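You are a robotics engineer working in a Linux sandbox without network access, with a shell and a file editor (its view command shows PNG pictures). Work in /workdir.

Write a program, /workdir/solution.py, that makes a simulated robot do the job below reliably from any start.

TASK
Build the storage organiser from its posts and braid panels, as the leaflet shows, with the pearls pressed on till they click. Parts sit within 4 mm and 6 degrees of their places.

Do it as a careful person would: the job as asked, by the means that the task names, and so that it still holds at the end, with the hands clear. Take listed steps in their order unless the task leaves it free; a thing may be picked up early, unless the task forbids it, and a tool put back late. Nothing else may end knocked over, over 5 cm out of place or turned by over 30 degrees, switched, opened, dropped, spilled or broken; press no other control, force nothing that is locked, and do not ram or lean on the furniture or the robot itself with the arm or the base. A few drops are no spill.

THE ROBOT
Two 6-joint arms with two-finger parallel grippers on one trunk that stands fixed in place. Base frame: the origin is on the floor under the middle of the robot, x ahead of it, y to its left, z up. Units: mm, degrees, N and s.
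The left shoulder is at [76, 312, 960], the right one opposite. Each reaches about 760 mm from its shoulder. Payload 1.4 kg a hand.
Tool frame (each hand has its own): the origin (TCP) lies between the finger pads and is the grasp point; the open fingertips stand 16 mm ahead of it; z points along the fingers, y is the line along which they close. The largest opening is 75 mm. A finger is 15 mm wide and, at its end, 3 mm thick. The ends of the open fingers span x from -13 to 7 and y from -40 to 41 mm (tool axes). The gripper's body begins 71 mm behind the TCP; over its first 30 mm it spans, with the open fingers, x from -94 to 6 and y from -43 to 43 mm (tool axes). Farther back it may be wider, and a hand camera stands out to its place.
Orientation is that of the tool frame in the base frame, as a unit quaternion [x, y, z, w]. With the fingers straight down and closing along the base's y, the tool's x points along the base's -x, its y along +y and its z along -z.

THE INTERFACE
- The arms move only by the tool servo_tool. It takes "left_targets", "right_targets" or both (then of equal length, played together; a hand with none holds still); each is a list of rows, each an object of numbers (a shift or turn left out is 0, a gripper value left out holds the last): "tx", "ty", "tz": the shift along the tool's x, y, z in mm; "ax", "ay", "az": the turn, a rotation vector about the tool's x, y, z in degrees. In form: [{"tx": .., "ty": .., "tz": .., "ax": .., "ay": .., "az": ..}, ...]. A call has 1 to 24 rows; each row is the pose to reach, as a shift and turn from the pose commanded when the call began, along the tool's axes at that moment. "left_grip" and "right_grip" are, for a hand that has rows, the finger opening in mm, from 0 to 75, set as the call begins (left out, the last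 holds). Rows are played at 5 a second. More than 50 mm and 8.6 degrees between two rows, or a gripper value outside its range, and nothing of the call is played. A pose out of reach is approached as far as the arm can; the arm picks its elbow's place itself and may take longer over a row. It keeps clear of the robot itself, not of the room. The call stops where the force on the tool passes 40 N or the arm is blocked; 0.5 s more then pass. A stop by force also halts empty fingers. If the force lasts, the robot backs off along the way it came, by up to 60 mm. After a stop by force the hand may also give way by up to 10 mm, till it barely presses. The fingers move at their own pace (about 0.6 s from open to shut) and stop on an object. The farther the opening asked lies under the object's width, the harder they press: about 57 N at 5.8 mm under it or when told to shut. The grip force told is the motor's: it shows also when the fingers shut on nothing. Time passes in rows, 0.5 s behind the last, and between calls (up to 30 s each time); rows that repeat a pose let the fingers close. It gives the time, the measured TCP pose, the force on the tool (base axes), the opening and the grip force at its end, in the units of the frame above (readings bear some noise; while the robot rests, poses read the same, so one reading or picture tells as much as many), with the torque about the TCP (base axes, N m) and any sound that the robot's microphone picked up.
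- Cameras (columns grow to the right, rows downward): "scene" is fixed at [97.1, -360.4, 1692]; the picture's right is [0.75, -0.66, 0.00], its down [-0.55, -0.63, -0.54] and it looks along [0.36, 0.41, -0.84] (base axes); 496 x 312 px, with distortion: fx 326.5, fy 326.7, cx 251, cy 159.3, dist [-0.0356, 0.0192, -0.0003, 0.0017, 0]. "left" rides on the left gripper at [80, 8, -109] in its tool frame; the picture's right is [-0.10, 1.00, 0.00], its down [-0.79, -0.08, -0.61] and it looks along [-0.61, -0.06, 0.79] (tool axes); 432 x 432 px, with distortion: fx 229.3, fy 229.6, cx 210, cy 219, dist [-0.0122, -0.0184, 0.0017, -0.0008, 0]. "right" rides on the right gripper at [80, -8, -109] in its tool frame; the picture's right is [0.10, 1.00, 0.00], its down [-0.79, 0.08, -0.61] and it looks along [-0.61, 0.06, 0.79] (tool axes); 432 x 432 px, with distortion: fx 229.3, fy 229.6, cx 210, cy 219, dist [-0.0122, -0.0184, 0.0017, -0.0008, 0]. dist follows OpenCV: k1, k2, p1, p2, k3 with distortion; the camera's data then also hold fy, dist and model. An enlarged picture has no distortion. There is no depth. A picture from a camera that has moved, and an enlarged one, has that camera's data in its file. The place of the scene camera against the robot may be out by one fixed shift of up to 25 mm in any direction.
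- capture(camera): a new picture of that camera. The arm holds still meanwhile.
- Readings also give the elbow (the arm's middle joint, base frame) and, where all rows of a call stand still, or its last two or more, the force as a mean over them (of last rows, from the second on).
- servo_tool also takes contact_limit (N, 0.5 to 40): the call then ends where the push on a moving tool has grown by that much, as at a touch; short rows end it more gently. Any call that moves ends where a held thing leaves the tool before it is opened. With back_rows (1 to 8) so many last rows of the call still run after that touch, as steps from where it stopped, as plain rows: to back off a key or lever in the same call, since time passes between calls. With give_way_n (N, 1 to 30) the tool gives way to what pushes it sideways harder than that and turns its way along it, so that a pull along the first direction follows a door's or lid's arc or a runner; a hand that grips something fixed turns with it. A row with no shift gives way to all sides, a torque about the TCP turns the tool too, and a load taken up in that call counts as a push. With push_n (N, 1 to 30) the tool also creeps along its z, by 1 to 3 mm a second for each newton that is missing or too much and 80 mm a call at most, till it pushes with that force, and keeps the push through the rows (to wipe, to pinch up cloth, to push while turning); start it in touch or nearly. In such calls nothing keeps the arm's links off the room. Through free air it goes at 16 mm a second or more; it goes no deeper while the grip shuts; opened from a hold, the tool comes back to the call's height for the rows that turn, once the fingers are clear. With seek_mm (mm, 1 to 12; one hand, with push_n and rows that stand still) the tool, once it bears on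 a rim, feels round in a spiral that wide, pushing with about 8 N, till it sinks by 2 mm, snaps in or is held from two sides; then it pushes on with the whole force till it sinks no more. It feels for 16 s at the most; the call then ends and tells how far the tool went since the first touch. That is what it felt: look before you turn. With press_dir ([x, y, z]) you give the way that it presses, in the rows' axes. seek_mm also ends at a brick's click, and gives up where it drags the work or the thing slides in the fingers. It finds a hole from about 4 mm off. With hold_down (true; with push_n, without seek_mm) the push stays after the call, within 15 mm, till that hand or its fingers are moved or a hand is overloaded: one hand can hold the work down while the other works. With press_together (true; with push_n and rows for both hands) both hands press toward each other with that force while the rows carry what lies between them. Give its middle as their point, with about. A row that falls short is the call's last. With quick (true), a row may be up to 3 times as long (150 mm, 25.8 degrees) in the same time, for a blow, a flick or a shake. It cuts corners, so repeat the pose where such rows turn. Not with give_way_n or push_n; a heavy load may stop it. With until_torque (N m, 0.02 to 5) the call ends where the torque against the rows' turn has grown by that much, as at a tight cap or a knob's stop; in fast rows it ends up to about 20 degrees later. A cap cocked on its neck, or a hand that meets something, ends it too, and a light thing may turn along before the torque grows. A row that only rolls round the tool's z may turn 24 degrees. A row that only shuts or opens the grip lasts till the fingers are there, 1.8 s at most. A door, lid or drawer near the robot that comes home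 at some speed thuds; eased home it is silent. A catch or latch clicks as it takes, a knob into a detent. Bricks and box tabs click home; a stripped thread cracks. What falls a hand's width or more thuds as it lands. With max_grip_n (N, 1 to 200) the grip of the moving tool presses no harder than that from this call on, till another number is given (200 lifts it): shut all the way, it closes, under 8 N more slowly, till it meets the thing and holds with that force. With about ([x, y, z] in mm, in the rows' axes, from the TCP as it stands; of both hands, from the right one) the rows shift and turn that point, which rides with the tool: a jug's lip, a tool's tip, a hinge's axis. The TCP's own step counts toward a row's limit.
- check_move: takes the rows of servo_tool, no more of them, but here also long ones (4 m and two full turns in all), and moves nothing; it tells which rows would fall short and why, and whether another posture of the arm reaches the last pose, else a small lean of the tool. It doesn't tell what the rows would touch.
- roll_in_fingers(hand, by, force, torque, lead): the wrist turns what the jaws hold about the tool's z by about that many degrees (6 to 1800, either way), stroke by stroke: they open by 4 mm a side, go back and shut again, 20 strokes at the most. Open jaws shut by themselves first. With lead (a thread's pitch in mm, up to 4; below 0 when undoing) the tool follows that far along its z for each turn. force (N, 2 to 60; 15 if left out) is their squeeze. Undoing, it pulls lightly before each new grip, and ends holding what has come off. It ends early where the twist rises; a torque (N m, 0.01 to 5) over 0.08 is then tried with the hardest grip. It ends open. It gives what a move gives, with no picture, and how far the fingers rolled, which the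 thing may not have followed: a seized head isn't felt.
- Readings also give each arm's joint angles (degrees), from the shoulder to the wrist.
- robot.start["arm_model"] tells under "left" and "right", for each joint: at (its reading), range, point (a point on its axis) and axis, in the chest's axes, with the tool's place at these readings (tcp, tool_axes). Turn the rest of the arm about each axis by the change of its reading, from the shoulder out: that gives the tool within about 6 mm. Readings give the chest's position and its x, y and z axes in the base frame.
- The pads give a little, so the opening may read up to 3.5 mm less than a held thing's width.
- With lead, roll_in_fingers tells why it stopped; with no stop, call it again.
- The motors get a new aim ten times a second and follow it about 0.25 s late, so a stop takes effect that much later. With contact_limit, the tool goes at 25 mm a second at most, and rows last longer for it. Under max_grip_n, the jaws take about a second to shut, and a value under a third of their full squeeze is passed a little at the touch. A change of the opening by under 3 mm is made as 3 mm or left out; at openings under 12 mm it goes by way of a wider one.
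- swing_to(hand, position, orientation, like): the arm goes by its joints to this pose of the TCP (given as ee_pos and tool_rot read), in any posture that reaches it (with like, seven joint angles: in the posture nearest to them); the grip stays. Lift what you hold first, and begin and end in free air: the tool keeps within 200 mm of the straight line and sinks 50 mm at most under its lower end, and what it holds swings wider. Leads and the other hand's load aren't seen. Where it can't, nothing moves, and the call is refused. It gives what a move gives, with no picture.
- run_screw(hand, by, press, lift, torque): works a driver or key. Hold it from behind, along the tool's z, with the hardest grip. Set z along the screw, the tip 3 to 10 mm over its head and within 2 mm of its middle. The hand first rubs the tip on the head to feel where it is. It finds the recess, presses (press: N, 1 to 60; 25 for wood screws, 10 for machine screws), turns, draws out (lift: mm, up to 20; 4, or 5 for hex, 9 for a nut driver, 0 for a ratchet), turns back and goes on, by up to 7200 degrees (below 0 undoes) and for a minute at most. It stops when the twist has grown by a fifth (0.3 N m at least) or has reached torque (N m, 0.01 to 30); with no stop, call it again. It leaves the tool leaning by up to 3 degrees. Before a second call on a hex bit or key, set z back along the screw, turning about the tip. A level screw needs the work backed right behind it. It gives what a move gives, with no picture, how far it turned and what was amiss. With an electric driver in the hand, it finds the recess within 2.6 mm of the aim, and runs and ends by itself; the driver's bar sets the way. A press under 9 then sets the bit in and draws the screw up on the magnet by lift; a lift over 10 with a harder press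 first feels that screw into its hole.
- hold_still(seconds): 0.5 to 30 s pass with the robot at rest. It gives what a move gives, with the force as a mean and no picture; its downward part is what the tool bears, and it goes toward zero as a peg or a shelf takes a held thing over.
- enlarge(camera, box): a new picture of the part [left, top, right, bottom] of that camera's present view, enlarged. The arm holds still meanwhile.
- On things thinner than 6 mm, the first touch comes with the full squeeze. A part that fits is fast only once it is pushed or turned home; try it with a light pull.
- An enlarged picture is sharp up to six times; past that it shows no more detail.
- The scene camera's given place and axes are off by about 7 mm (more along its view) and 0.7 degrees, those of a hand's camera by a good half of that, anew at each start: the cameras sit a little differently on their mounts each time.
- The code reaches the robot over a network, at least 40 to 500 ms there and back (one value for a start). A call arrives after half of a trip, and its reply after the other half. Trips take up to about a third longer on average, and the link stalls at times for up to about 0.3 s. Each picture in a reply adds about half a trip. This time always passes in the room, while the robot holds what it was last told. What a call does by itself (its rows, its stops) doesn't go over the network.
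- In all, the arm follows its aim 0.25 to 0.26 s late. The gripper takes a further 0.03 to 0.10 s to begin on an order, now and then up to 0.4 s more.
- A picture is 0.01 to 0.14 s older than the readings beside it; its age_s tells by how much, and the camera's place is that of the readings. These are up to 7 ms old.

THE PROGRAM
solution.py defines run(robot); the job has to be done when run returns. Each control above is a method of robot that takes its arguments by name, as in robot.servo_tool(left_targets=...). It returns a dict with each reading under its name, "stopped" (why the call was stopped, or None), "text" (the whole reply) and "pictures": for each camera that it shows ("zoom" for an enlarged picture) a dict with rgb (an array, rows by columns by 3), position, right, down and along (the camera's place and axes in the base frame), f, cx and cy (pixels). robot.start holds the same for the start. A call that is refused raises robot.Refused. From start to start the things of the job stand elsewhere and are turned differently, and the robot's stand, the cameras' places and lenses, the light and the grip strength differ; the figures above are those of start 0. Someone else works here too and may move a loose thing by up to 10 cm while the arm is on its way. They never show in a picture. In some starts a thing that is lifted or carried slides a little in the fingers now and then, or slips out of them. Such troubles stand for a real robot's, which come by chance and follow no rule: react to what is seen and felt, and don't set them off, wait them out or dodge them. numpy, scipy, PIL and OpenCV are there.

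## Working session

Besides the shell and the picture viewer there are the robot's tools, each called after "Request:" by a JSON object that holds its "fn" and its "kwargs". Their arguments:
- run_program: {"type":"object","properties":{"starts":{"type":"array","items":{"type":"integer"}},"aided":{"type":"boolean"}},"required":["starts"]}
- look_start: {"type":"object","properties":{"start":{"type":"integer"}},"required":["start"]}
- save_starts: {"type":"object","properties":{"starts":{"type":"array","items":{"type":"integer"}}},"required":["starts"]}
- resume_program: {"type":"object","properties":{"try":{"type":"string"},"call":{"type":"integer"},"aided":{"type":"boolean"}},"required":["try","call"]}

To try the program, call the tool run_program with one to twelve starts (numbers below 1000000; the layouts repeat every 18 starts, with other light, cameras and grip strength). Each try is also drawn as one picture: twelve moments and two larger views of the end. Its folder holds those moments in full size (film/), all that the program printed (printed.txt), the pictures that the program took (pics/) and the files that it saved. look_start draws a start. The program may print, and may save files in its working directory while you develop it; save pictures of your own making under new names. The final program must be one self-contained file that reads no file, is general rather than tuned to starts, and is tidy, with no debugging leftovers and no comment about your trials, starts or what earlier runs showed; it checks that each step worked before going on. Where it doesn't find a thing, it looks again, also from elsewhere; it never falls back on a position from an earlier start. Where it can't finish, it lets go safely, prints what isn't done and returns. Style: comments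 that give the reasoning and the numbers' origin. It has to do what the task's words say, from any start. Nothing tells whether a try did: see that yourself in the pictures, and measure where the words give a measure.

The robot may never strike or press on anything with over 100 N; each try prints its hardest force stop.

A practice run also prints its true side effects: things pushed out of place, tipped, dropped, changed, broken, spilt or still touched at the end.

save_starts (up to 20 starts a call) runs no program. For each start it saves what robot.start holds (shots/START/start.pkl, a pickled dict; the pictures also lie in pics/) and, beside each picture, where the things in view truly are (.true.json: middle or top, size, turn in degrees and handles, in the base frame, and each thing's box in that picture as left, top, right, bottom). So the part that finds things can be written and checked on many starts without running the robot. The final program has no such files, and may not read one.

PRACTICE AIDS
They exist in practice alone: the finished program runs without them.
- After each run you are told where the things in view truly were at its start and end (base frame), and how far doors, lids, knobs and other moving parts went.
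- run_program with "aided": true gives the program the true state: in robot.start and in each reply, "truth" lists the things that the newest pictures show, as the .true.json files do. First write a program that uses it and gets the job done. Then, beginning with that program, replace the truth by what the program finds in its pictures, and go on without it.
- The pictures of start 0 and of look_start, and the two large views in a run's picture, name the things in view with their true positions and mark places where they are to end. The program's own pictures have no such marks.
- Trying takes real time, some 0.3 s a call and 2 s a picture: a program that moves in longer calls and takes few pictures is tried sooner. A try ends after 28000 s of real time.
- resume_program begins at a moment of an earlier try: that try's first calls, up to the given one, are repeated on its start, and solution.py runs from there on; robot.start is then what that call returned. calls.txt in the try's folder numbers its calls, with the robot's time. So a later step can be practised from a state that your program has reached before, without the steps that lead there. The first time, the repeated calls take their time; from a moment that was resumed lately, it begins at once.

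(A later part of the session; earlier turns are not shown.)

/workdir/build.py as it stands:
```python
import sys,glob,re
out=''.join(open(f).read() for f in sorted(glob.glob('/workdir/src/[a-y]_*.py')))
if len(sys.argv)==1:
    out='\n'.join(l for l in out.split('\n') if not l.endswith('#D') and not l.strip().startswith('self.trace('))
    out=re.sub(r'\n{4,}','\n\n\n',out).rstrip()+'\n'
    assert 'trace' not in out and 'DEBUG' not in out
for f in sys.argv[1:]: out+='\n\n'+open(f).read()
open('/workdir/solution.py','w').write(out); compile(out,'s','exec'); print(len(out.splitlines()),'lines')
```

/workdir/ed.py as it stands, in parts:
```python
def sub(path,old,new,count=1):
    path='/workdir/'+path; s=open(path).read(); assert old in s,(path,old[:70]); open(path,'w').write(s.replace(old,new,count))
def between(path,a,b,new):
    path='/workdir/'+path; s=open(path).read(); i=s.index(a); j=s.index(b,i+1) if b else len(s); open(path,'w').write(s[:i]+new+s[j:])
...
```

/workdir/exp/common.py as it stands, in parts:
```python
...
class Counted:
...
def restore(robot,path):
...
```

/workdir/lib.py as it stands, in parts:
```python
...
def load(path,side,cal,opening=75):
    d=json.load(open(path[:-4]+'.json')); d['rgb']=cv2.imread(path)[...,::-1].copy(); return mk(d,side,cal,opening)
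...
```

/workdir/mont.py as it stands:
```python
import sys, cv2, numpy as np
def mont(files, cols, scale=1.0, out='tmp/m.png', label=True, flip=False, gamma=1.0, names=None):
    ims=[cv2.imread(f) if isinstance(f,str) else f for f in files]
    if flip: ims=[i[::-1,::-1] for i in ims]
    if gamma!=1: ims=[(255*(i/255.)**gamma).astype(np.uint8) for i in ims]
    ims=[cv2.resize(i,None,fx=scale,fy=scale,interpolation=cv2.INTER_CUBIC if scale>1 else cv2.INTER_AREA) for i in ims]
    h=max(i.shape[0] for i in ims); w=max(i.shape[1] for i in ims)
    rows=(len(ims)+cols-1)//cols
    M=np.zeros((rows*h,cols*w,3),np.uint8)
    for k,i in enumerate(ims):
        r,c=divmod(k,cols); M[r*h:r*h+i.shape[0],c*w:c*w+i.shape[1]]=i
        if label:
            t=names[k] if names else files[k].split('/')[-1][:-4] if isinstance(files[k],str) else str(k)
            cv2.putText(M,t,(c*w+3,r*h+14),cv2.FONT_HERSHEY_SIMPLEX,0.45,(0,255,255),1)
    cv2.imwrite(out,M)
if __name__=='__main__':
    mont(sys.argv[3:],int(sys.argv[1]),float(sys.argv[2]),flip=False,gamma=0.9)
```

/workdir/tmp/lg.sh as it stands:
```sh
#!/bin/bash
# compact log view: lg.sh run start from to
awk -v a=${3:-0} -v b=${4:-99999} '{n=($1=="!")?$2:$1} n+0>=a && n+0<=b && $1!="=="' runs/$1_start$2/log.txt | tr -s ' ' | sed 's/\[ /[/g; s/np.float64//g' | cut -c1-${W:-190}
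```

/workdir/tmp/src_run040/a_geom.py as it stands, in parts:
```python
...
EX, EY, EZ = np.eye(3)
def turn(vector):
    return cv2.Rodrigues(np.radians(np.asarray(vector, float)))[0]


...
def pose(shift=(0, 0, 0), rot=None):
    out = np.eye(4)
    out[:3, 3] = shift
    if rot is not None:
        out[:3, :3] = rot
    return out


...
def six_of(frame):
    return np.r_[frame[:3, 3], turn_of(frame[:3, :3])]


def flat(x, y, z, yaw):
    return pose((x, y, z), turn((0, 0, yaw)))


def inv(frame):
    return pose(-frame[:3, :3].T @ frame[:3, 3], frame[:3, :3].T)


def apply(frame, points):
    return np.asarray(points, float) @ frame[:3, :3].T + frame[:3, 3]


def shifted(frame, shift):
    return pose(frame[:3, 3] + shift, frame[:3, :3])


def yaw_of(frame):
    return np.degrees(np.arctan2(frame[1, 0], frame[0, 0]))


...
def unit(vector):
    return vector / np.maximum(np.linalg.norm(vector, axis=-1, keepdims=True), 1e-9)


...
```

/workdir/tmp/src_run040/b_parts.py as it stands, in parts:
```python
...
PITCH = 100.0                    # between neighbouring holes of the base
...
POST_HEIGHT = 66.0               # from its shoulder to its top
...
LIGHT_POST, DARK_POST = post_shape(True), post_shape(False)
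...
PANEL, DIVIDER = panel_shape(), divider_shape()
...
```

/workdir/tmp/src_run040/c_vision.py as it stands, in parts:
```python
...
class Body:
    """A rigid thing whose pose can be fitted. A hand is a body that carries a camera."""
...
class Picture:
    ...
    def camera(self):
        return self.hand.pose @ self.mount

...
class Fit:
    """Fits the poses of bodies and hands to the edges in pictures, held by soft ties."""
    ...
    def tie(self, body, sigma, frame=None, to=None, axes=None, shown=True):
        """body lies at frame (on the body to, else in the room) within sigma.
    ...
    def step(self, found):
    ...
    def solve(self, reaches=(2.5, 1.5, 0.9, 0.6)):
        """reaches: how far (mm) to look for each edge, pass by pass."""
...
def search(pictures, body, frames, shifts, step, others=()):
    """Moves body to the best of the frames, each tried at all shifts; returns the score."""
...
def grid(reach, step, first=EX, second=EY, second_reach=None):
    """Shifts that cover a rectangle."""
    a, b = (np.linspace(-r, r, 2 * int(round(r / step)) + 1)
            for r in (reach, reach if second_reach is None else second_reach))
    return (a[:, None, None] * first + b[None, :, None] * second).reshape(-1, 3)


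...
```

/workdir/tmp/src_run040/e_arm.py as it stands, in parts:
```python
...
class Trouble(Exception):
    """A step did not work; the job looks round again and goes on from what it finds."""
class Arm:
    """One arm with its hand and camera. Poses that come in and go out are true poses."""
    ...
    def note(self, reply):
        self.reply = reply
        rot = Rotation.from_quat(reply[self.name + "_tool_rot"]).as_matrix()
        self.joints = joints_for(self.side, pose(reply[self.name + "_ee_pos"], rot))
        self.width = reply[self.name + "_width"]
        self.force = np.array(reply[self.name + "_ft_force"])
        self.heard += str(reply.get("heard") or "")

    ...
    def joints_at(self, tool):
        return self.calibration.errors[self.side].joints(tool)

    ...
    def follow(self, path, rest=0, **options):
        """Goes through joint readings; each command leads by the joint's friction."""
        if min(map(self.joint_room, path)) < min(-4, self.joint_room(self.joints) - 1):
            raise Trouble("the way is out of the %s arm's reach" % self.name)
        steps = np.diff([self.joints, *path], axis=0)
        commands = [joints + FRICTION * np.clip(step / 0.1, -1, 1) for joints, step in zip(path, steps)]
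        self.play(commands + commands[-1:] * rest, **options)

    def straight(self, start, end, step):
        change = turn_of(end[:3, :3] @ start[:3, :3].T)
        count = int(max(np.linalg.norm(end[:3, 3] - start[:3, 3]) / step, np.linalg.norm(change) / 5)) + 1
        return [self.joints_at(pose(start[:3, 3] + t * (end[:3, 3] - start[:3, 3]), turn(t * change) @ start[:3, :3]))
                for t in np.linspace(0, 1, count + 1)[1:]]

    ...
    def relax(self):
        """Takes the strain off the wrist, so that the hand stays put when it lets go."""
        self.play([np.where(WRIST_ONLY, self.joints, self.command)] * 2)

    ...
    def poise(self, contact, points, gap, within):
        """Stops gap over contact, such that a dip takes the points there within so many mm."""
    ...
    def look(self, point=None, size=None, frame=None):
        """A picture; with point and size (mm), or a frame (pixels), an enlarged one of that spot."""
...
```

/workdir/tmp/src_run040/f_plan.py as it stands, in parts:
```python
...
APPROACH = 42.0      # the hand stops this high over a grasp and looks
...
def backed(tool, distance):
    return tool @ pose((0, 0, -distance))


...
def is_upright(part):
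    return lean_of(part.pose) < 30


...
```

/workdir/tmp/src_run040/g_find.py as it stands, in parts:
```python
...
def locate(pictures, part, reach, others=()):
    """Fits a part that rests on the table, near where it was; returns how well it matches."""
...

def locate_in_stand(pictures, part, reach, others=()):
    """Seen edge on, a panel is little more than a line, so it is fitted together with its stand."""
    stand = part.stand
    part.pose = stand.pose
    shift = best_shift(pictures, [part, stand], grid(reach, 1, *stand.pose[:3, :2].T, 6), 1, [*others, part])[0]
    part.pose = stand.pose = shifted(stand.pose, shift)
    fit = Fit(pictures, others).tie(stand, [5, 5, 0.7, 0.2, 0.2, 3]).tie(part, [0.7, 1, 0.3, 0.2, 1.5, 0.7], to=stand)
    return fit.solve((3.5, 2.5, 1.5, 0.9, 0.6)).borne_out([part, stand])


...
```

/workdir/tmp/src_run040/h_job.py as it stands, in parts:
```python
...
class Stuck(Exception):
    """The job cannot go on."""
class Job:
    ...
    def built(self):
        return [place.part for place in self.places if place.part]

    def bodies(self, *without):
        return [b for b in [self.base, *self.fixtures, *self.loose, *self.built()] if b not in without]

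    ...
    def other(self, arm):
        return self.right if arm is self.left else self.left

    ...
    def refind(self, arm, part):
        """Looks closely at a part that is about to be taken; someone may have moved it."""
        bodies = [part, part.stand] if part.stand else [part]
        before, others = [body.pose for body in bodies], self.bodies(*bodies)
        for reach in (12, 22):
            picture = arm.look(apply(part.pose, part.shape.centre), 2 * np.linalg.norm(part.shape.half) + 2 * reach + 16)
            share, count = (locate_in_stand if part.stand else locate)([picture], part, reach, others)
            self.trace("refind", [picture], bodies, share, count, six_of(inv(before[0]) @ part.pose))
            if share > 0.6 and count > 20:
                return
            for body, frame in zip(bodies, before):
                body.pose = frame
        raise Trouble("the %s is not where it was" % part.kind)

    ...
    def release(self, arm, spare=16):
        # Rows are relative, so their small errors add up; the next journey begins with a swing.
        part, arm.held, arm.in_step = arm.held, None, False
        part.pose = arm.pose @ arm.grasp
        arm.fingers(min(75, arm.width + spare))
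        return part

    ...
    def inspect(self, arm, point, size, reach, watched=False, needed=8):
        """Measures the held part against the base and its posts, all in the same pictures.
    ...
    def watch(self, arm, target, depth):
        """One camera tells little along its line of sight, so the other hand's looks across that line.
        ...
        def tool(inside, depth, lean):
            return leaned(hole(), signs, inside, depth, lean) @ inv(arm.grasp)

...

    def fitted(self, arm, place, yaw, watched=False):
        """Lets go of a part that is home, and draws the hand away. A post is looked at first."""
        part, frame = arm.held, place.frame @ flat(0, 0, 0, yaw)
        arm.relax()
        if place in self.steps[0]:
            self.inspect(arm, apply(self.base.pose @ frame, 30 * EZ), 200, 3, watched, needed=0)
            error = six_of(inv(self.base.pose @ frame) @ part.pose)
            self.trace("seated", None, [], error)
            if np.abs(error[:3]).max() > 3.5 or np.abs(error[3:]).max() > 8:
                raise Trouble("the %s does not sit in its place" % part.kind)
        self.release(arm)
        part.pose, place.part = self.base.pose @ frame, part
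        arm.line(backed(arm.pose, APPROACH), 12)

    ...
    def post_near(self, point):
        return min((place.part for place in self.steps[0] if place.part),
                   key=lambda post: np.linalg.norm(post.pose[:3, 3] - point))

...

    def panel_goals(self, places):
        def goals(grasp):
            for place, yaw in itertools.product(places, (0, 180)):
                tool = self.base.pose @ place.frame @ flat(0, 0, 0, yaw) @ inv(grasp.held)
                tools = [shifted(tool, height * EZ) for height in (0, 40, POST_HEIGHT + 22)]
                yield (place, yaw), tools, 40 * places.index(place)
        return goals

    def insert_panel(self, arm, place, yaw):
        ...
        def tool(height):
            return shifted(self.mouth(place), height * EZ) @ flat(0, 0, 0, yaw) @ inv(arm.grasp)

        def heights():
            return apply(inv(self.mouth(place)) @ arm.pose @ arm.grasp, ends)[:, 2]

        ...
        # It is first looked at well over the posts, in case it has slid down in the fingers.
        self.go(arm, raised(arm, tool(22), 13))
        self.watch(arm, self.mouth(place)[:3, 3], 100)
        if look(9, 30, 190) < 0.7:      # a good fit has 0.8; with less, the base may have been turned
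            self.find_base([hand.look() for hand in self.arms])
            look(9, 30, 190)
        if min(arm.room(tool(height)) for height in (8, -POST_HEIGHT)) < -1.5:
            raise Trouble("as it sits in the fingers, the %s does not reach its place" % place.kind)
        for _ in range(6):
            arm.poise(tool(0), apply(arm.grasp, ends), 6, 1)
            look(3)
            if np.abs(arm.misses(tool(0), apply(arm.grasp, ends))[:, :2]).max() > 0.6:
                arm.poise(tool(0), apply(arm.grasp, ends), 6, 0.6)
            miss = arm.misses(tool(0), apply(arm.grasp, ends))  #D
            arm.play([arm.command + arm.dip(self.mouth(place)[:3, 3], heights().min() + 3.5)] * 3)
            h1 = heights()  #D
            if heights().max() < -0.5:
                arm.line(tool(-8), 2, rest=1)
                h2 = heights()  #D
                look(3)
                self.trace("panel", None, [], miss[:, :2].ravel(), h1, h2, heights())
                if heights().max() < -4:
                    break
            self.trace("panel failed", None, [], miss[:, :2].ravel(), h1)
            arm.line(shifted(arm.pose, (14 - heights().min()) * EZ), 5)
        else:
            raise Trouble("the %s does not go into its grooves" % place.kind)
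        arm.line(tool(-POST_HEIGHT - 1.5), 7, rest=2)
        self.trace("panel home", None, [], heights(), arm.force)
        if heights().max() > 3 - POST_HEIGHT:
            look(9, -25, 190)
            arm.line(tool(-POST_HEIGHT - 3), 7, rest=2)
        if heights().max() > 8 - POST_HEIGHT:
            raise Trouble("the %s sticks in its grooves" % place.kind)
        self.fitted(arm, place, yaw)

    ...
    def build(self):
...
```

```bash
cd /workdir; cat > exp/e79.py <<'E'
def leans(job,pictures,posts):
    out=[]
    others=job.built()+[p.hand for p in pictures]+[a.held for a in job.arms if a.held]
    for post in posts:
        keep=post.pose; home=flat(*keep[:3,3],yaw_of(keep))
        frames=[pose(home[:3,3],turn((a,b,0))@home[:3,:3]) for a in range(-8,9,2) for b in range(-8,9,2)]
        search(pictures,post,frames,grid(1,1),1.5,others)
        fit=Fit(pictures,others).tie(post,[1,1,2,4,4,4]).solve((2,1.2,.8))
        out+=[(post.pose[:3,3]-home[:3,3]),apply(post.pose,66*EZ)-apply(home,66*EZ),'%.2f'%fit.support[post][0]]
        post.pose=keep
    return out
def run(robot):
    late=robot.start['t']>1090
    job=restore(Counted(robot),'040_start79/state507.pkl')
    place=[p for p in job.steps[2] if not p.part][0]; arm=job.right
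    posts=[p.part for p in job.steps[0] if p.frame[1,3]<-50]
    def see(tag):
        point=apply(job.base.pose@place.frame,40*EZ)
        pics=[a.look(point,190) for a in (arm,job.left)]
        if arm.held: arm.held.pose=arm.pose@arm.grasp
        job.trace(tag,pics,posts,six_of(inv(job.base.pose@place.frame)@arm.held.pose) if arm.held else '',arm.force,*leans(job,pics,posts))
    if not late:
        line=Arm.line
        def spy(self,tool,step=15.,**k):
            if step==7 and self.held:
                path=self.straight(self.pose,tool,step)
                for i in range(0,len(path),2):
                    self.follow(path[i:i+2],rest=2*(i+2>=len(path))); see('descent')
            else: line(self,tool,step,**k)
        Arm.line=spy
        job.step(); job.step(); see('end')
    else:
        COUNT[0]=533
        for a in job.arms: a.note(robot.start); a.command=a.joints+a.lag
        part=[p for p in job.loose if p.kind=='green panel'][0]; job.loose.remove(part)
        arm.held=part; arm.grasp=inv(arm.pose)@shifted(job.base.pose@place.frame,3*EZ)
        arm.command=arm.joints_at(shifted(arm.pose,-4*EZ))
        see('jam'); arm.relax(); see('relaxed'); start=arm.pose
        for h in (8,20,35,50):
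            arm.line(shifted(start,h*EZ),5,rest=2); see('lift %d'%h)
        for h in (25,-4):
            arm.line(shifted(start,h*EZ),4,rest=2); see('down %d'%h)
        arm.relax(); job.release(arm); arm.line(backed(arm.pose,APPROACH),12); see('end')
E
python3 build.py exp/common.py exp/e79.py
```

```text
2752 lines
```

Request:
{"fn": "resume_program", "kwargs": {"try": "040_start79", "call": 533}}

```text
start 79: the program ran to its end; ended at 1142 s after 28 calls; force stops 0; side effects: none; picture: runs/041_start79/film.png
truly, at the start (base frame, mm): organiser base middle [400.0, -50.0, 757.0], turned -90.0 degrees; corner post middle [340.0, 109.0, 792.0], turned 13.0 degrees; corner post middle [573.0, 341.0, 751.0], turned 111.0 degrees; dark post middle [318.0, 178.0, 788.0], turned 119.0 degrees; dark post middle [411.0, 338.0, 788.0], turned -4.0 degrees; corner post middle [565.0, 239.0, 783.0], turned 129.0 degrees; corner post middle [246.0, 226.0, 792.0], turned -122.0 degrees; braid panel middle [480.0, -260.0, 780.0], turned -90.0 degrees; braid panel middle [415.0, -385.0, 780.0], turned -90.0 degrees; braid panel middle [350.0, -260.0, 780.0], turned -90.0 degrees; braid panel middle [285.0, -385.0, 780.0], turned -90.0 degrees; braid panel middle [350.0, -385.0, 780.0], turned -90.0 degrees; braid panel middle [415.0, -260.0, 780.0], turned -90.0 degrees; handle divider middle [480.0, -385.0, 803.0], turned -90.0 degrees; pearl finial middle [514.0, 191.0, 761.0], turned -7.0 degrees; pearl finial middle [277.0, 306.0, 761.0], turned -117.0 degrees
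truly, at the end (base frame, mm): organiser base middle [400.0, -49.0, 757.0], turned -91.0 degrees; corner post middle [350.0, 51.0, 796.0], turned -1.0 degrees; corner post middle [455.0, -150.0, 797.0], turned 91.0 degrees; dark post middle [453.0, -50.0, 793.0], turned 90.0 degrees; dark post middle [347.0, -49.0, 793.0], turned -1.0 degrees; corner post middle [452.0, 50.0, 796.0], turned 91.0 degrees; corner post middle [344.0, -149.0, 797.0], turned -1.0 degrees; braid panel middle [345.0, -99.0, 796.0], turned -92.0 degrees; braid panel middle [348.0, 1.0, 796.0], turned -92.0 degrees; braid panel middle [454.0, -100.0, 796.0], turned -89.0 degrees; braid panel middle [453.0, 0.0, 796.0], turned 91.0 degrees; braid panel middle [401.0, 51.0, 796.0], turned -1.0 degrees; braid panel middle [397.0, -150.0, 797.0], turned 178.0 degrees; handle divider middle [480.0, -385.0, 803.0], turned -90.0 degrees; pearl finial middle [426.0, 356.0, 764.0], turned 35.0 degrees; pearl finial middle [337.0, 358.0, 764.0], turned 155.0 degrees
```

```bash
cd /workdir; W=250 tmp/lg.sh 041 79; R=runs/041_start79; python3 mont.py 5 0.6 $R/d*b.jpg
```

```text
 535 jam [0. -0. 3. 0. 0. 0.] [-1.1 -0.2 17.3] [-0.1 -1.8 -1.1] [3.8 -1.4 -1.2] 0.75 [-1.7 -0.6 -0.9] [-10.1 -0.3 -1.4] 0.72
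 538 relaxed [0. -0.1 1.2 -0.4 -0.2 0.1] [-2.4 -1.1 11.9] [-0.9 -1.4 -0.3] [6.9 -1.1 -0.8] 0.78 [-0.9 -0.2 -0.4] [-11.3 0.1 -1.2] 0.67
 541 lift 8 [-0.4 -1.7 6.2 -0.9 -0.5 -0.2] [2. 0.3 -4.5] [1.5 -0.7 0.8] [0.9 9.5 0. ] 0.40 [-0.4 -1.4 0.8] [-10.1 -0.1 0.1] 0.48
 544 lift 20 [1.1 -2.3 19.6 -1.1 -0.6 0.2] [-0.7 -0.4 -1.3] [0.9 2.6 1.7] [7.5 0.6 1.4] 0.67 [0.1 -0.6 -0.1] [-2. -0.3 -0.1] 0.84
 547 lift 35 [0.8 -1.8 34.3 -1.4 -0.6 0.2] [0. -0.2 -2.3] [0.3 -0.3 0.2] [3.1 1.9 0.1] 0.78 [0.1 -0.5 -0. ] [-2.3 -0.2 -0.1] 0.84
 550 lift 50 [1.3 -1.7 48.7 -1.4 -0.6 0.2] [1.8 -0.6 -1.6] [0.3 -0. 0.1] [2.8 1.8 -0. ] 0.75 [-0.2 -0.4 -0.3] [-1.3 0.1 -0.3] 0.80
 553 down 25 [-0.2 -1. 22.3 -0.9 -0.5 0.1] [-3.2 -1. 1.1] [0.5 -0.8 -0.3] [3. 0.8 -0.4] 0.80 [0.1 -1.3 0.1] [-5.3 -1.2 -0.2] 0.80
 556 down -4 [0.2 -0.3 0.8 -1. -0.4 0.2] [-2.5 -1.4 22.7] [0.8 -1.6 -1.2] [4.3 -0.8 -1.2] 0.76 [-1.5 -1.1 -1.5] [-7.6 -0.7 -1.8] 0.79
 561 end [0.1 -0.3 -1. ] [0.8 0.3 0.8] [10.1 1. 0.2] 0.75 [-0.8 0.2 0.9] [-10.9 0.8 0.2] 0.75
```

View /workdir/tmp/m.png

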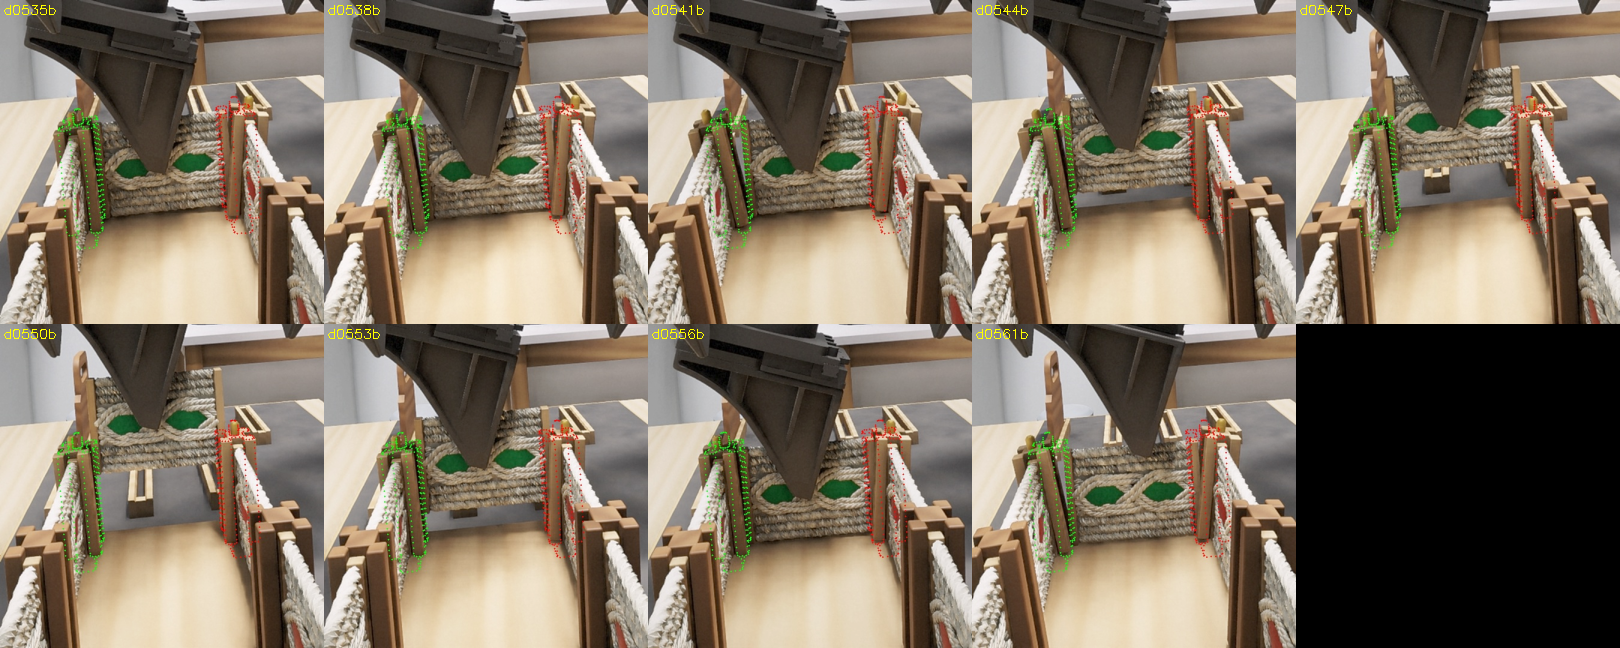

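Request:
{"fn": "resume_program", "kwargs": {"try": "040_start79", "call": 507}}

```text
start 79: the program ran to its end; ended at 1122 s after 43 calls; force stops 0; side effects: none; picture: runs/042_start79/film.png
truly, at the start (base frame, mm): organiser base middle [400.0, -50.0, 757.0], turned -90.0 degrees; corner post middle [340.0, 109.0, 792.0], turned 13.0 degrees; corner post middle [573.0, 341.0, 751.0], turned 111.0 degrees; dark post middle [318.0, 178.0, 788.0], turned 119.0 degrees; dark post middle [411.0, 338.0, 788.0], turned -4.0 degrees; corner post middle [565.0, 239.0, 783.0], turned 129.0 degrees; corner post middle [246.0, 226.0, 792.0], turned -122.0 degrees; braid panel middle [480.0, -260.0, 780.0], turned -90.0 degrees; braid panel middle [415.0, -385.0, 780.0], turned -90.0 degrees; braid panel middle [350.0, -260.0, 780.0], turned -90.0 degrees; braid panel middle [285.0, -385.0, 780.0], turned -90.0 degrees; braid panel middle [350.0, -385.0, 780.0], turned -90.0 degrees; braid panel middle [415.0, -260.0, 780.0], turned -90.0 degrees; handle divider middle [480.0, -385.0, 803.0], turned -90.0 degrees; pearl finial middle [514.0, 191.0, 761.0], turned -7.0 degrees; pearl finial middle [277.0, 306.0, 761.0], turned -117.0 degrees
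truly, at the end (base frame, mm): organiser base middle [400.0, -49.0, 757.0], turned -91.0 degrees; corner post middle [351.0, 51.0, 796.0], turned -1.0 degrees; corner post middle [449.0, -150.0, 796.0], turned 90.0 degrees; dark post middle [450.0, -50.0, 792.0], turned 89.0 degrees; dark post middle [350.0, -49.0, 792.0], turned -1.0 degrees; corner post middle [451.0, 50.0, 796.0], turned 91.0 degrees; corner post middle [349.0, -149.0, 796.0], turned -1.0 degrees; braid panel middle [349.0, -99.0, 796.0], turned -92.0 degrees; braid panel middle [350.0, 1.0, 796.0], turned -91.0 degrees; braid panel middle [449.0, -100.0, 796.0], turned -91.0 degrees; braid panel middle [450.0, -1.0, 796.0], turned 89.0 degrees; braid panel middle [401.0, 51.0, 796.0], turned -2.0 degrees; braid panel middle [399.0, -150.0, 796.0], turned 179.0 degrees; handle divider middle [480.0, -385.0, 803.0], turned -90.0 degrees; pearl finial middle [426.0, 356.0, 764.0], turned 35.0 degrees; pearl finial middle [337.0, 358.0, 764.0], turned 155.0 degrees
```

```bash
cd /workdir; W=250 tmp/lg.sh 042 79; diff <(cat src/*.py) <(cat tmp/src_run040/*.py) | head
```

```text
 507 PLAN green panel [421. -259. 781.] 1 right insert_panel cost 1 tilt 17 skew 0 [0. -100.] 6
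 513 refind 0.79 187 [-1.5 -0.5 -4.2 -0.5 2.2 0.4]
 516 took green panel 5.5 [1.4 1.8 1. -0.4 0.1 0.6]
 523 inspect 0.89 981 0.75 207 [-0.5 -1. -0.9 -0.3 0.2 -0. ] [-0.2 -0.4 3.2 0.6 0. 0.3]
 526 inspect 0.93 821 0.73 199 [0.4 -0.5 -0.3 0. -0.1 0. ] [-0.1 -0. 0.5 0.2 -0. 0. ]
 530 inspect 0.94 749 0.82 184 [0.2 -0.4 0.3 -0. -0.1 -0. ] [-0.1 -0.2 -0.3 -0.3 -0.1 0.2]
 530 panel [-0.5 0.4 -0.5 0.4] [-2.3 -2.6] [-9.6 -9.8] [-10.1 -10.7]
 533 descent [-0.2 2.7 42.3 -0.3 1.4 -179.9] [0.4 0.5 1. ] [-1.1 -0.6 -0.6] [-0.8 0.5 -0.6] 0.73 [0.1 1. 0.1] [-2.7 0.8 0. ] 0.84
 536 descent [-0.3 2.3 29.5 -0.3 1. -179.9] [-0.7 0.3 1.1] [-0.9 0.1 -0.4] [-0.7 1.6 -0.4] 0.72 [0.3 1.1 -0.3] [-2.1 1.1 -0.3] 0.86
 539 descent [0.4 2.3 17.7 -0.1 0.9 -179.8] [-0.4 0. 1.6] [-0.7 0.8 -0.2] [-0.5 0.4 -0.2] 0.65 [-0.6 1.4 -0.2] [-3.3 1.5 -0.3] 0.76
 542 descent [0.6 1.2 4.9 -0.1 0.7 -179.8] [-0.1 -0.1 1.8] [-0.7 0.8 -0.6] [-0.4 0.9 -0.6] 0.75 [-0. 1.3 -0.4] [-0.8 1.3 -0.4] 0.82
 545 descent [1.2 1.2 -0.8 -0.1 0.5 -179.8] [-2.1 -0.8 6.5] [-1. -0.8 -1.3] [-0.1 -0.8 -1.3] 0.74 [-0.6 1.5 -0.9] [-1. 1.7 -0.9] 0.77
 545 panel home [-66.8 -67. ] [-2.1 -0.8 6.5]
 550 end [0.4 -0.5 -2.1] [-0.5 2.3 0. ] [-0.4 2.3 0. ] 0.75 [-0.4 2.3 -0.1] [-0.5 2.7 -0.1] 0.80
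```

```bash
cd /workdir; cat > tmp/flip.py <<'E'
import sys,re,time; sys.path.insert(0,'/workdir')
from lib import *
def share_at(pictures, part, frame, others):
    trial = Body(part.shape, frame)
    return Fit(pictures, others).tie(trial, [1.5,1.5,3,1,1,1]).solve((1.5,0.9,0.6)).support[trial][0]
for run in sys.argv[1:]:
    L=open('runs/%s/log.txt'%run).read().split('\n'); PIC=pics(run)
    for i,l in enumerate(L):
        m=re.match(r'\s*(\d+) PLAN (light|dark) post \[(.*?)\] (\d+) (\w+) (\w+) cost \d+ tilt (\d+)',l)
        if not m or int(m[4])<45: continue
        r=[x for x in L[i+1:i+6] if 'refind' in x]
        try: job=restore('%s/state%s.pkl'%(run,m[1]))
        except Exception: continue
        if not r: continue
        c=np.array(m[3].split(),float); part=min(job.loose,key=lambda p:np.linalg.norm(apply(p.pose,p.shape.centre)-c))
        pic=load(PIC[int(r[0].split()[0])],1 if m[5]=='left' else -1,job.calibration,45)
        others=job.bodies(part); s,n=locate([pic],part,12,others); right=part.pose
        flip=right@pose(POST_HEIGHT*EZ,turn((180,0,0)))
        a,b=share_at([pic],part,right,others),share_at([pic],part,flip,others)
        # the other way round: begin from the wrong end, as a misled finder would
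        part.pose=flip@pose(np.zeros(3)); s2,_=locate([pic],part,12,others); wrong=part.pose
        a2,b2=share_at([pic],part,wrong,others),share_at([pic],part,wrong@pose(POST_HEIGHT*EZ,turn((180,0,0))),others)
        toward=unit(pic.camera[:3,3]-c)@right[:3,2]
        print(run[-2:],m[1],m[2],m[6],m[7],'top->cam %.1f'%toward,'as is %.2f/%.2f flipped %.2f | misled %.2f/%.2f back %.2f'%(s,a,b,s2,a2,b2),flush=True)
E
(timeout 200 python3 tmp/flip.py 040_start{72,73,74,75,76,77} > tmp/f1.txt 2>&1 &  timeout 200 python3 tmp/flip.py 040_start{78,79,80,81,82,83} > tmp/f2.txt 2>&1; wait); cat tmp/f1.txt tmp/f2.txt; cat ed.py
```

```text
76 177 light insert_post 45 top->cam 0.9 as is 0.82/0.82 flipped 0.87 | misled 0.86/0.87 back 0.82
76 262 dark set_down 45 top->cam -0.9 as is 0.96/0.97 flipped 0.91 | misled 0.93/0.90 back 0.96
76 278 dark insert_post 14 top->cam -0.1 as is 0.84/0.79 flipped 0.73 | misled 0.70/0.70 back 0.78
76 348 dark insert_post 19 top->cam 0.0 as is 0.96/0.96 flipped 0.82 | misled 0.81/0.82 back 0.97
79 103 light set_down 19 top->cam -0.7 as is 0.88/0.87 flipped 0.74 | misled 0.73/0.73 back 0.87
79 115 light insert_post 19 top->cam -0.0 as is 0.95/0.95 flipped 0.65 | misled 0.65/0.65 back 0.95
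def sub(path,old,new,count=1):
    path='/workdir/'+path; s=open(path).read(); assert old in s,(path,old[:70]); open(path,'w').write(s.replace(old,new,count))
def between(path,a,b,new):
    path='/workdir/'+path; s=open(path).read(); i=s.index(a); j=s.index(b,i+1) if b else len(s); open(path,'w').write(s[:i]+new+s[j:])
A,B,C,D,E,F,G,J=['src/'+n+'.py' for n in 'a_geom b_parts c_vision d_kin e_arm f_plan g_find h_job'.split()]
```

```bash
cd /workdir; grep -lE "PLAN (light|dark) post \[.*\] (8|9|10)[0-9] " runs/03[0-5]_start*/log.txt runs/02[7-9]_start*/log.txt runs/040*/log.txt | xargs -n1 dirname | xargs -n1 basename > tmp/l.txt; wc -l tmp/l.txt; grep -v ^040 tmp/l.txt | tail -24 > tmp/l2.txt; (timeout 100 python3 tmp/flip.py $(awk 'NR%2' tmp/l2.txt) > tmp/f1.txt 2>&1 &  timeout 100 python3 tmp/flip.py $(awk 'NR%2==0' tmp/l2.txt) > tmp/f2.txt 2>&1; wait); cat tmp/f1.txt tmp/f2.txt | cut -c1-130
```

```text
10 tmp/l.txt
38 256 light insert_post 14 top->cam -0.1 as is 0.94/0.95 flipped 0.68 | misled 0.68/0.68 back 0.95
43 200 light set_down 19 top->cam -0.7 as is 0.85/0.87 flipped 0.77 | misled 0.78/0.78 back 0.88
43 216 light insert_post 20 top->cam -0.0 as is 0.94/0.96 flipped 0.77 | misled 0.69/0.77 back 0.96
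52 229 light insert_post 29 top->cam 0.8 as is 0.85/0.84 flipped 0.79 | misled 0.84/0.83 back 0.84
t4 211 dark set_down 45 top->cam -0.9 as is 0.94/0.94 flipped 0.86 | misled 0.86/0.87 back 0.93
t4 226 dark insert_post 14 top->cam -0.1 as is 0.95/0.96 flipped 0.80 | misled 0.80/0.80 back 0.96
t4 256 light set_down 45 top->cam -0.9 as is 0.92/0.92 flipped 0.85 | misled 0.84/0.85 back 0.92
t4 273 light insert_post 29 top->cam 0.1 as is 0.99/0.99 flipped 0.80 | misled 0.78/0.80 back 0.99
40 248 dark set_down 45 top->cam -0.9 as is 0.93/0.96 flipped 0.80 | misled 0.80/0.80 back 0.96
40 264 dark insert_post 15 top->cam -0.1 as is 0.95/0.95 flipped 0.76 | misled 0.76/0.77 back 0.96
40 294 light set_down 45 top->cam -0.9 as is 0.87/0.87 flipped 0.80 | misled 0.80/0.80 back 0.87
40 313 light insert_post 19 top->cam -0.0 as is 0.93/0.93 flipped 0.75 | misled 0.75/0.75 back 0.95
44 253 dark set_down 19 top->cam 0.7 as is 0.95/0.95 flipped 0.91 | misled 0.91/0.91 back 0.94
44 264 dark insert_post 14 top->cam -0.1 as is 0.99/0.98 flipped 0.85 | misled 0.86/0.87 back 0.98
61 196 light set_down 19 top->cam -0.6 as is 0.89/0.86 flipped 0.67 | misled 0.65/0.66 back 0.85
61 212 light insert_post 19 top->cam 0.0 as is 0.97/0.97 flipped 0.71 | misled 0.72/0.71 back 0.97
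t7 283 light set_down 19 top->cam -0.7 as is 0.92/0.93 flipped 0.75 | misled 0.74/0.74 back 0.91
t7 298 light insert_post 19 top->cam 0.0 as is 0.96/0.96 flipped 0.78 | misled 0.78/0.76 back 0.96
```

```bash
cd /workdir; for s in 75 77 78 82 83; do echo "-- $s"; grep -E "TROUBLE|LOST|STUCK|gone|rethink|stopped" runs/040_start$s/log.txt | tr -s ' ' | cut -c1-150; done
```

```text
-- 75
 391 TROUBLE the red panel is not where it was
 455 TROUBLE the fingers did not get the red panel
 ! 476 servo_tool ['head pan, tilt: [17.9, 66.4]', 'stopped in row 23 (right hand): the held thing left the tool; the commanded pose is now the measur
 476 eased 6.2 [-15.9 -0.9 -15.9 -0.1 0.1 -0.5] stopped in row 23 (right hand): the held thing left the tool; the commanded pose is now the measured o
 565 TROUBLE the divider is not where it was
-- 77
 301 TROUBLE the pearl is not where it was
 315 gone pearl [571.8 493.3 759.1]
-- 78
 243 TROUBLE the light post does not sit in its place
 259 rethink 0 insert_post
 276 TROUBLE the light post does not sit in its place
 292 rethink 0 insert_post
 559 TROUBLE the way is out of the right arm's reach
 575 rethink 40 insert_panel
-- 82
 ! 335 servo_tool ['head pan, tilt: [-5.7, 62.2]', 'stopped in row 7 (left hand): the force on the tool passed its limit at 44 N (the readings are fro
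 335 TROUBLE the left arm did not get there: stopped in row 7 (left hand): the force on the tool passed its limit at 44 N (the readings are from after
 353 rethink 33.84 set_down
-- 83
 294 TROUBLE the pearl is not where it was
 309 gone pearl [505.6 456.6 759.9]
 309 gone pearl [633.8 460.7 757.2]
 ! 653 servo_tool ['stopped in row 18 (left hand): the held thing left the tool; the commanded pose is now the measured one']
 653 TROUBLE the left arm did not get there: stopped in row 18 (left hand): the held thing left the tool; the commanded pose is now the measured one
 654 LOST pearl [374.4 229.9 883.5]
 669 gone pearl [400.1 285.1 763.8]
```

```bash
cd /workdir; python3 - <<'E'
from ed import *
sub(G,'''def locate_in_stand(''','''def end_for_end(pictures, post, others):
    """A post's body is alike at both ends. Turns the post round if its tenon and stud then fit better, and says so."""
    shares, trials = [], [Body(post.shape, post.pose @ frame) for frame in (np.eye(4), pose(POST_HEIGHT * EZ, turn(180 * EX)))]
    for trial in trials:
        shares.append(Fit(pictures, others).tie(trial, [1.5, 1.5, 3, 1, 1, 1]).solve((1.5, 0.9, 0.6)).support[trial][0])
    if shares[1] > shares[0]:
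        post.pose = trials[1].pose
    return shares[1] > shares[0]


def top_shift(pictures, post, direction, others):
    """How far (mm) a post that stands in the base leans along a level direction, at its top."""
    trial, axis = Body(post.shape, post.pose), np.cross(EZ, direction)
    frames = [pose(post.pose[:3, 3], turn(lean * axis) @ post.pose[:3, :3]) for lean in range(-9, 10)]
    search(pictures, trial, frames, grid(2, 1), 1.5, others)
    Fit(pictures, others).tie(trial, [1, 1, 2, 3, 3, 3]).solve((2, 1.2, 0.8))
    return POST_HEIGHT * trial.pose[:3, 2] @ direction


def locate_in_stand(''')
sub(J,'''            if share > 0.6 and count > 20:
                return
''','''            if share > 0.6 and count > 20:
                if part.shape in (LIGHT_POST, DARK_POST) and not is_upright(part) and end_for_end([picture], part, others):
                    raise Trouble("the %s lies the other way round" % part.kind)
                return
''')
sub(J,'''        for _ in range(6):
            arm.poise(tool(0), apply(arm.grasp, ends), 6, 1)''','''        for attempt in range(7):
            arm.poise(tool(0), apply(arm.grasp, ends), 6, 1)''')
sub(J,'''                if heights().max() < -4:
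                    break
''','''            if heights().max() < -4:
                arm.line(tool(-POST_HEIGHT - 1.5), 7, rest=2)
                self.trace("panel home", None, [], heights(), arm.force)
                if attempt > 3 or not self.wedged(arm, place):
                    break
''')
sub(J,'''        arm.line(tool(-POST_HEIGHT - 1.5), 7, rest=2)
        self.trace("panel home", None, [], heights(), arm.force)
        if heights().max() > 3 - POST_HEIGHT:''','''        if heights().max() > 3 - POST_HEIGHT:''')
sub(J,'''    def panel_goals(self''','''    def wedged(self, arm, place):
        """An end that misses its groove rides on a lug, and so forces the tops of the posts apart by 10 mm or more."""
        frame, spread = self.base.pose @ place.frame, 0
        pictures = [hand.look(apply(frame, 40 * EZ), 190) for hand in (arm, self.other(arm))]
        arm.held.pose = arm.pose @ arm.grasp
        for outward in (frame[:3, 1], -frame[:3, 1]):
            post = self.post_near(frame[:3, 3] + outward * PITCH / 2)
            others = [part for part in self.built() if part is not post] + [arm.held] + [picture.hand for picture in pictures]
            spread += top_shift(pictures, post, outward, others)
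        self.trace("spread", pictures, [], spread)
        return spread > 7.5

    def panel_goals(self''')
E
grep -n "def is_upright" -A3 src/*.py; grep -n "def is_fallen" -A3 src/*.py; sed -n '/def insert_panel/,/self.fitted/p' src/h_job.py | tail -32
cat > tmp/sp.py <<'E'
import sys,time; sys.path.insert(0,'/workdir')
from lib import *
job=restore('040_start79/state507.pkl'); place=[p for p in job.steps[2] if not p.part][0]
frame=job.base.pose@place.frame
for run,calls,off in (('040_start79',[(535,3),(532,58)],0),('041_start79',[(535,3),(538,3),(556,1),(550,49)],533),('042_start79',[(542,5),(545,0),(530,56)],507)):
    PIC=pics(run)
    for c,h in calls:
        k=c if c in PIC and c-1 in PIC else c-off
        if k not in PIC: print(run,c,'no',list(PIC)[:5]); continue
        P=[load(PIC[k-1],-1,job.calibration,5.5),load(PIC[k],1,job.calibration,75)]
        held=Body(PANEL,shifted(frame,h*EZ)); t=time.time(); out=[]
        for o in (frame[:3,1],-frame[:3,1]):
            post=job.post_near(frame[:3,3]+o*50)
            out.append(top_shift(P,post,o,[p for p in job.built() if p is not post]+[held]+[p.hand for p in P]))
        print(run,c,np.array(out),'sum %.1f'%sum(out),'%.1fs'%(time.time()-t))
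E
timeout 100 python3 tmp/sp.py; W=170 tmp/lg.sh 040 82 318 355; W=200 tmp/lg.sh 040 78 225 305 | grep -E "PLAN|post |seated|TROU|inspect"
```

```text
src/f_plan.py:95:def is_upright(part):
src/f_plan.py-96-    return lean_of(part.pose) < 30
src/f_plan.py-97-
src/f_plan.py-98-
src/f_plan.py:99:def is_fallen(part):
src/f_plan.py-100-    return part.shape in FLAT and not part.stand
src/f_plan.py-101-
src/f_plan.py-102-
            self.find_base([hand.look() for hand in self.arms])
            look(9, 30, 190)
        if min(arm.room(tool(height)) for height in (8, -POST_HEIGHT)) < -1.5:
            raise Trouble("as it sits in the fingers, the %s does not reach its place" % place.kind)
        for attempt in range(7):
            arm.poise(tool(0), apply(arm.grasp, ends), 6, 1)
            look(3)
            if np.abs(arm.misses(tool(0), apply(arm.grasp, ends))[:, :2]).max() > 0.6:
                arm.poise(tool(0), apply(arm.grasp, ends), 6, 0.6)
            miss = arm.misses(tool(0), apply(arm.grasp, ends))  #D
            arm.play([arm.command + arm.dip(self.mouth(place)[:3, 3], heights().min() + 3.5)] * 3)
            h1 = heights()  #D
            if heights().max() < -0.5:
                arm.line(tool(-8), 2, rest=1)
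                h2 = heights()  #D
                look(3)
                self.trace("panel", None, [], miss[:, :2].ravel(), h1, h2, heights())
            if heights().max() < -4:
                arm.line(tool(-POST_HEIGHT - 1.5), 7, rest=2)
                self.trace("panel home", None, [], heights(), arm.force)
                if attempt > 3 or not self.wedged(arm, place):
                    break
            self.trace("panel failed", None, [], miss[:, :2].ravel(), h1)
            arm.line(shifted(arm.pose, (14 - heights().min()) * EZ), 5)
        else:
            raise Trouble("the %s does not go into its grooves" % place.kind)
        if heights().max() > 3 - POST_HEIGHT:
            look(9, -25, 190)
            arm.line(tool(-POST_HEIGHT - 3), 7, rest=2)
        if heights().max() > 8 - POST_HEIGHT:
            raise Trouble("the %s sticks in its grooves" % place.kind)
        self.fitted(arm, place, yaw)
040_start79 535 [8.18 5.05] sum 13.2 0.5s
040_start79 532 [-0.05  0.53] sum 0.5 0.7s
041_start79 535 no [5, 8, 11, 14, 17]
 318 inspect 0.86 172 0.91 183 [-1.7 -1.2 -0.7 -0. 0. -0.5] [-0. -0.5 -1. -0.8 -0.2 0. ]
 318 seated [0.6 1.2 1. -1. 0.3 0.7]
 ! 319 servo_tool ['head pan, tilt: [-5.7, 62.2]']
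 ! 320 servo_tool ['head pan, tilt: [-5.7, 62.2]']
 320 PLAN pearl [358. 140. 758.] 87 left set_down cost 46 tilt 29 skew 0 [364. 355.] 23
 ! 321 servo_tool ['head pan, tilt: [-5.7, 62.2]']
 ! 322 swing_to ['head pan, tilt: [-5.7, 62.2]']
 ! 323 servo_tool ['head pan, tilt: [-5.7, 62.2]']
 ! 324 servo_tool ['head pan, tilt: [-5.7, 62.2]']
 ! 325 servo_tool ['head pan, tilt: [-5.7, 62.2]']
 326 refind 0.92 47 [-2.4 -0.9 1.9 -0.5 0.2 0. ]
 ! 327 servo_tool ['head pan, tilt: [-5.7, 62.2]']
 ! 328 servo_tool ['head pan, tilt: [-5.7, 62.2]']
 ! 329 servo_tool ['head pan, tilt: [-5.7, 62.2]']
 329 took pearl 22.0 [-0. 1.6 2. -0.2 0.2 0.3]
 ! 330 servo_tool ['head pan, tilt: [-5.7, 62.2]']
 ! 331 servo_tool ['head pan, tilt: [-5.7, 62.2]']
 ! 332 servo_tool ['head pan, tilt: [-5.7, 62.2]']
 ! 333 servo_tool ['head pan, tilt: [-5.7, 62.2]']
 ! 334 servo_tool ['head pan, tilt: [-5.7, 62.2]']
 ! 335 servo_tool ['head pan, tilt: [-5.7, 62.2]', 'stopped in row 7 (left hand): the force on the tool passed its limit at 44 N (the readings are from after the stop); t
 335 TROUBLE the left arm did not get there: stopped in row 7 (left hand): the force on the tool passed its limit at 44 N (the readings are from after the stop); the comm
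 ! 336 hold_still ['head pan, tilt: [-5.7, 62.2]']
 ! 337 servo_tool ['head pan, tilt: [-5.7, 62.2]']
 ! 338 swing_to ['head pan, tilt: [-5.7, 62.2]']
 ! 339 servo_tool ['head pan, tilt: [-5.7, 62.2]']
 ! 340 servo_tool ['head pan, tilt: [-5.7, 62.2]']
 ! 341 servo_tool ['head pan, tilt: [-5.7, 62.2]']
 ! 342 servo_tool ['head pan, tilt: [-5.7, 62.2]']
 ! 345 servo_tool ['head pan, tilt: [-5.7, 62.2]']
 ! 348 servo_tool ['head pan, tilt: [-5.7, 62.2]']
 ! 351 servo_tool ['head pan, tilt: [-5.7, 62.2]']
 353 found [] []
 353 found [] []
 353 rethink 33.84 set_down
 ! 354 servo_tool ['head pan, tilt: [-5.7, 62.2]']
 ! 355 servo_tool ['head pan, tilt: [-5.7, 62.2]']
 228 took light post 21.1 [0.6 1.5 1.3 -0.3 0.3 0.1]
 233 inspect 0.85 157 0.86 187 [0.3 -0.7 0.2 -0. 0. -0.3] [-0. 1.3 -0.8 1.8 1. 1.3]
 235 inspect 1.00 12 0.96 109 [0.3 1. -0.1 -0. 0. 0. ] [0.2 -0.1 0.2 -0.2 -0.6 -0.2]
 241 post [-41.4 5.1] [0.3 2.1 -2.8] [1. 1.9 2.3] 0.8 side [-1.2 -0.7 3.2] down [-0.5 -1.2 4.8] 2.0 up [-1.7 -0.9 7.8] home [0.1 -0.9 12.7] 4.4
 243 inspect 0.81 118 0.78 136 [1.7 -1.5 -1.3 -0. 0. -0.1] [-2.2 0.5 0.3 0.2 1.6 0.4]
 243 seated [-4.2 2.9 0.7 0.4 1.4 0. ]
 243 TROUBLE the light post does not sit in its place
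 264 inspect 0.86 184 0.79 176 [0.5 0.5 -1.9 0. 0. 0.5] [1.6 -0.1 -0.2 -0.3 -1. 0.2]
 266 inspect 1.00 12 0.99 112 [0.3 0.8 -0. -0. 0. 0. ] [-1.4 0. 2.3 -0.3 -0.2 0.1]
 274 post [-41.6 -3.3] [-0. 0.6 -3.2] [2.6 0.7 2.8] 0.4 side [2.1 -0.7 3.6] down [1.9 -1.2 4.4] 4.7 up [0.8 -1.5 8.2] home [1.6 -0. 10. ] 11.2
 276 inspect 0.80 108 0.70 142 [0.4 -2.3 -0.8 -0. 0. -0.2] [-1.7 0.2 -1.5 0.4 1.6 -0.2]
 276 seated [-4.3 2.5 0.9 0.4 1.8 0.6]
 276 TROUBLE the light post does not sit in its place
 298 inspect 0.82 170 0.70 150 [1.2 1.1 -1.2 -0. -0.2 0.3] [2.7 -0.6 -0.5 -0.5 -1.1 -1. ]
 300 inspect 1.00 12 0.96 86 [0.3 0.1 -0. -0. 0. -0. ] [-0.7 -0. 1.5 -0.2 -0.3 -0.2]
 305 post [-43. -1.] [1. 3.4 -5.3] [2.4 0.2 2.9] 0.8 side [-0.7 -1.2 3.3] down [-0.7 -1.4 3.6] 1.7 up [-1.4 -1.7 6. ] home [-0.3 -1.3 11.3] 8.9Traceback (most recent call last):
  File "/workdir/tmp/sp.py", line 10, in <module>
    P=[load(PIC[k-1],-1,job.calibration,5.5),load(PIC[k],1,job.calibration,75)]
            ~~~^^^^^
KeyError: 4
```

```bash
cd /workdir; python3 - <<'E'
from ed import *
between(J,'''    def fitted(self, arm, place, yaw, watched=False):''','''        self.release(arm)
        part.pose, place.part''','''    def seated(self, arm, frame, watched):
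        """Whether the held post is seen to stand at frame on the base."""
        self.inspect(arm, apply(self.base.pose @ frame, 30 * EZ), 200, 3 + 3 * watched, watched, needed=0)
        error = six_of(inv(self.base.pose @ frame) @ arm.held.pose)
        self.trace("seated", None, [], error)
        return np.abs(error[:3]).max() < 3.5 and np.abs(error[3:]).max() < 8

    def fitted(self, arm, place, yaw, watched=False):
        """Lets go of a part that is home, and draws the hand away. A post is looked at first, in doubt by both hands."""
        part, frame = arm.held, place.frame @ flat(0, 0, 0, yaw)
        arm.relax()
        if place in self.steps[0] and not self.seated(arm, frame, watched):
            if not watched:
                self.watch(arm, apply(self.base.pose @ frame, 30 * EZ), 0)
            if not self.seated(arm, frame, True):
                raise Trouble("the %s does not sit in its place" % part.kind)
''')
sub(J,'''    def seated(self, arm, frame, watched):''','''    def seated(self, arm, frame, watched, reach):''')
sub(J,'200, 3 + 3 * watched, watched, needed=0)','200, reach, watched, needed=0)')
sub(J,'not self.seated(arm, frame, watched):','not self.seated(arm, frame, watched, 3):')
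sub(J,'not self.seated(arm, frame, True):','not self.seated(arm, frame, True, 7):')
sub(J,'''                if attempt > 3 or not self.wedged(arm, place):
''','''                if attempt > 3 or not self.wedged(arm, place):      # after four tries it is the look that is doubted
''')
E
cat > exp/e79.py <<'E'
def run(robot):
    t=robot.start['t']
    if t>900:
        job=restore(Counted(robot),'040_start79/state507.pkl')
        mouth=Job.mouth; wedged=Job.wedged; bad=[1]
        def off(self,place):
            m=mouth(self,place)
            if not bad[0]: return m
            near=min((apply(m,(0,s*43,0)) for s in (-1,1)),key=lambda p:p[0])
            return pose(near)@flat(0,0,0,-2.2)@pose(-near)@m
        def w(self,arm,place):
            bad[0]=0; return wedged(self,arm,place)
        Job.mouth=off; Job.wedged=w; goal=13
    elif robot.start['left_width']>0 and abs(t-T76)<3:
        job=restore(Counted(robot),'040_start76/state177.pkl'); goal=len(job.built())+1
    else:
        job=restore(Counted(robot),'040_start78/state%d.pkl'%S78); goal=len(job.built())+1
    step=Job.step
    def limited(self):
        if len(self.built())>=goal or self.setbacks>4: raise Stuck('enough')
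        step(self)
    Job.step=limited
    try: job.build()
    except Stuck as e: print(e,job.setbacks)
E
S=$(grep PLAN runs/040_start78/log.txt | awk '$1<228{n=$1}END{print n}'); echo "T76=$(sed -n 177p runs/040_start76/calls.txt | awk '{print $2}'); S78=$S" >> exp/e79.py; tail -1 exp/e79.py; sed -n ${S}p runs/040_start78/calls.txt; ls runs/040_start78/state$S.pkl; python3 build.py exp/common.py exp/e79.py
```

```text
T76=345.2; S78=220
220 366.7 s servo_tool
runs/040_start78/state220.pkl
2774 lines
```

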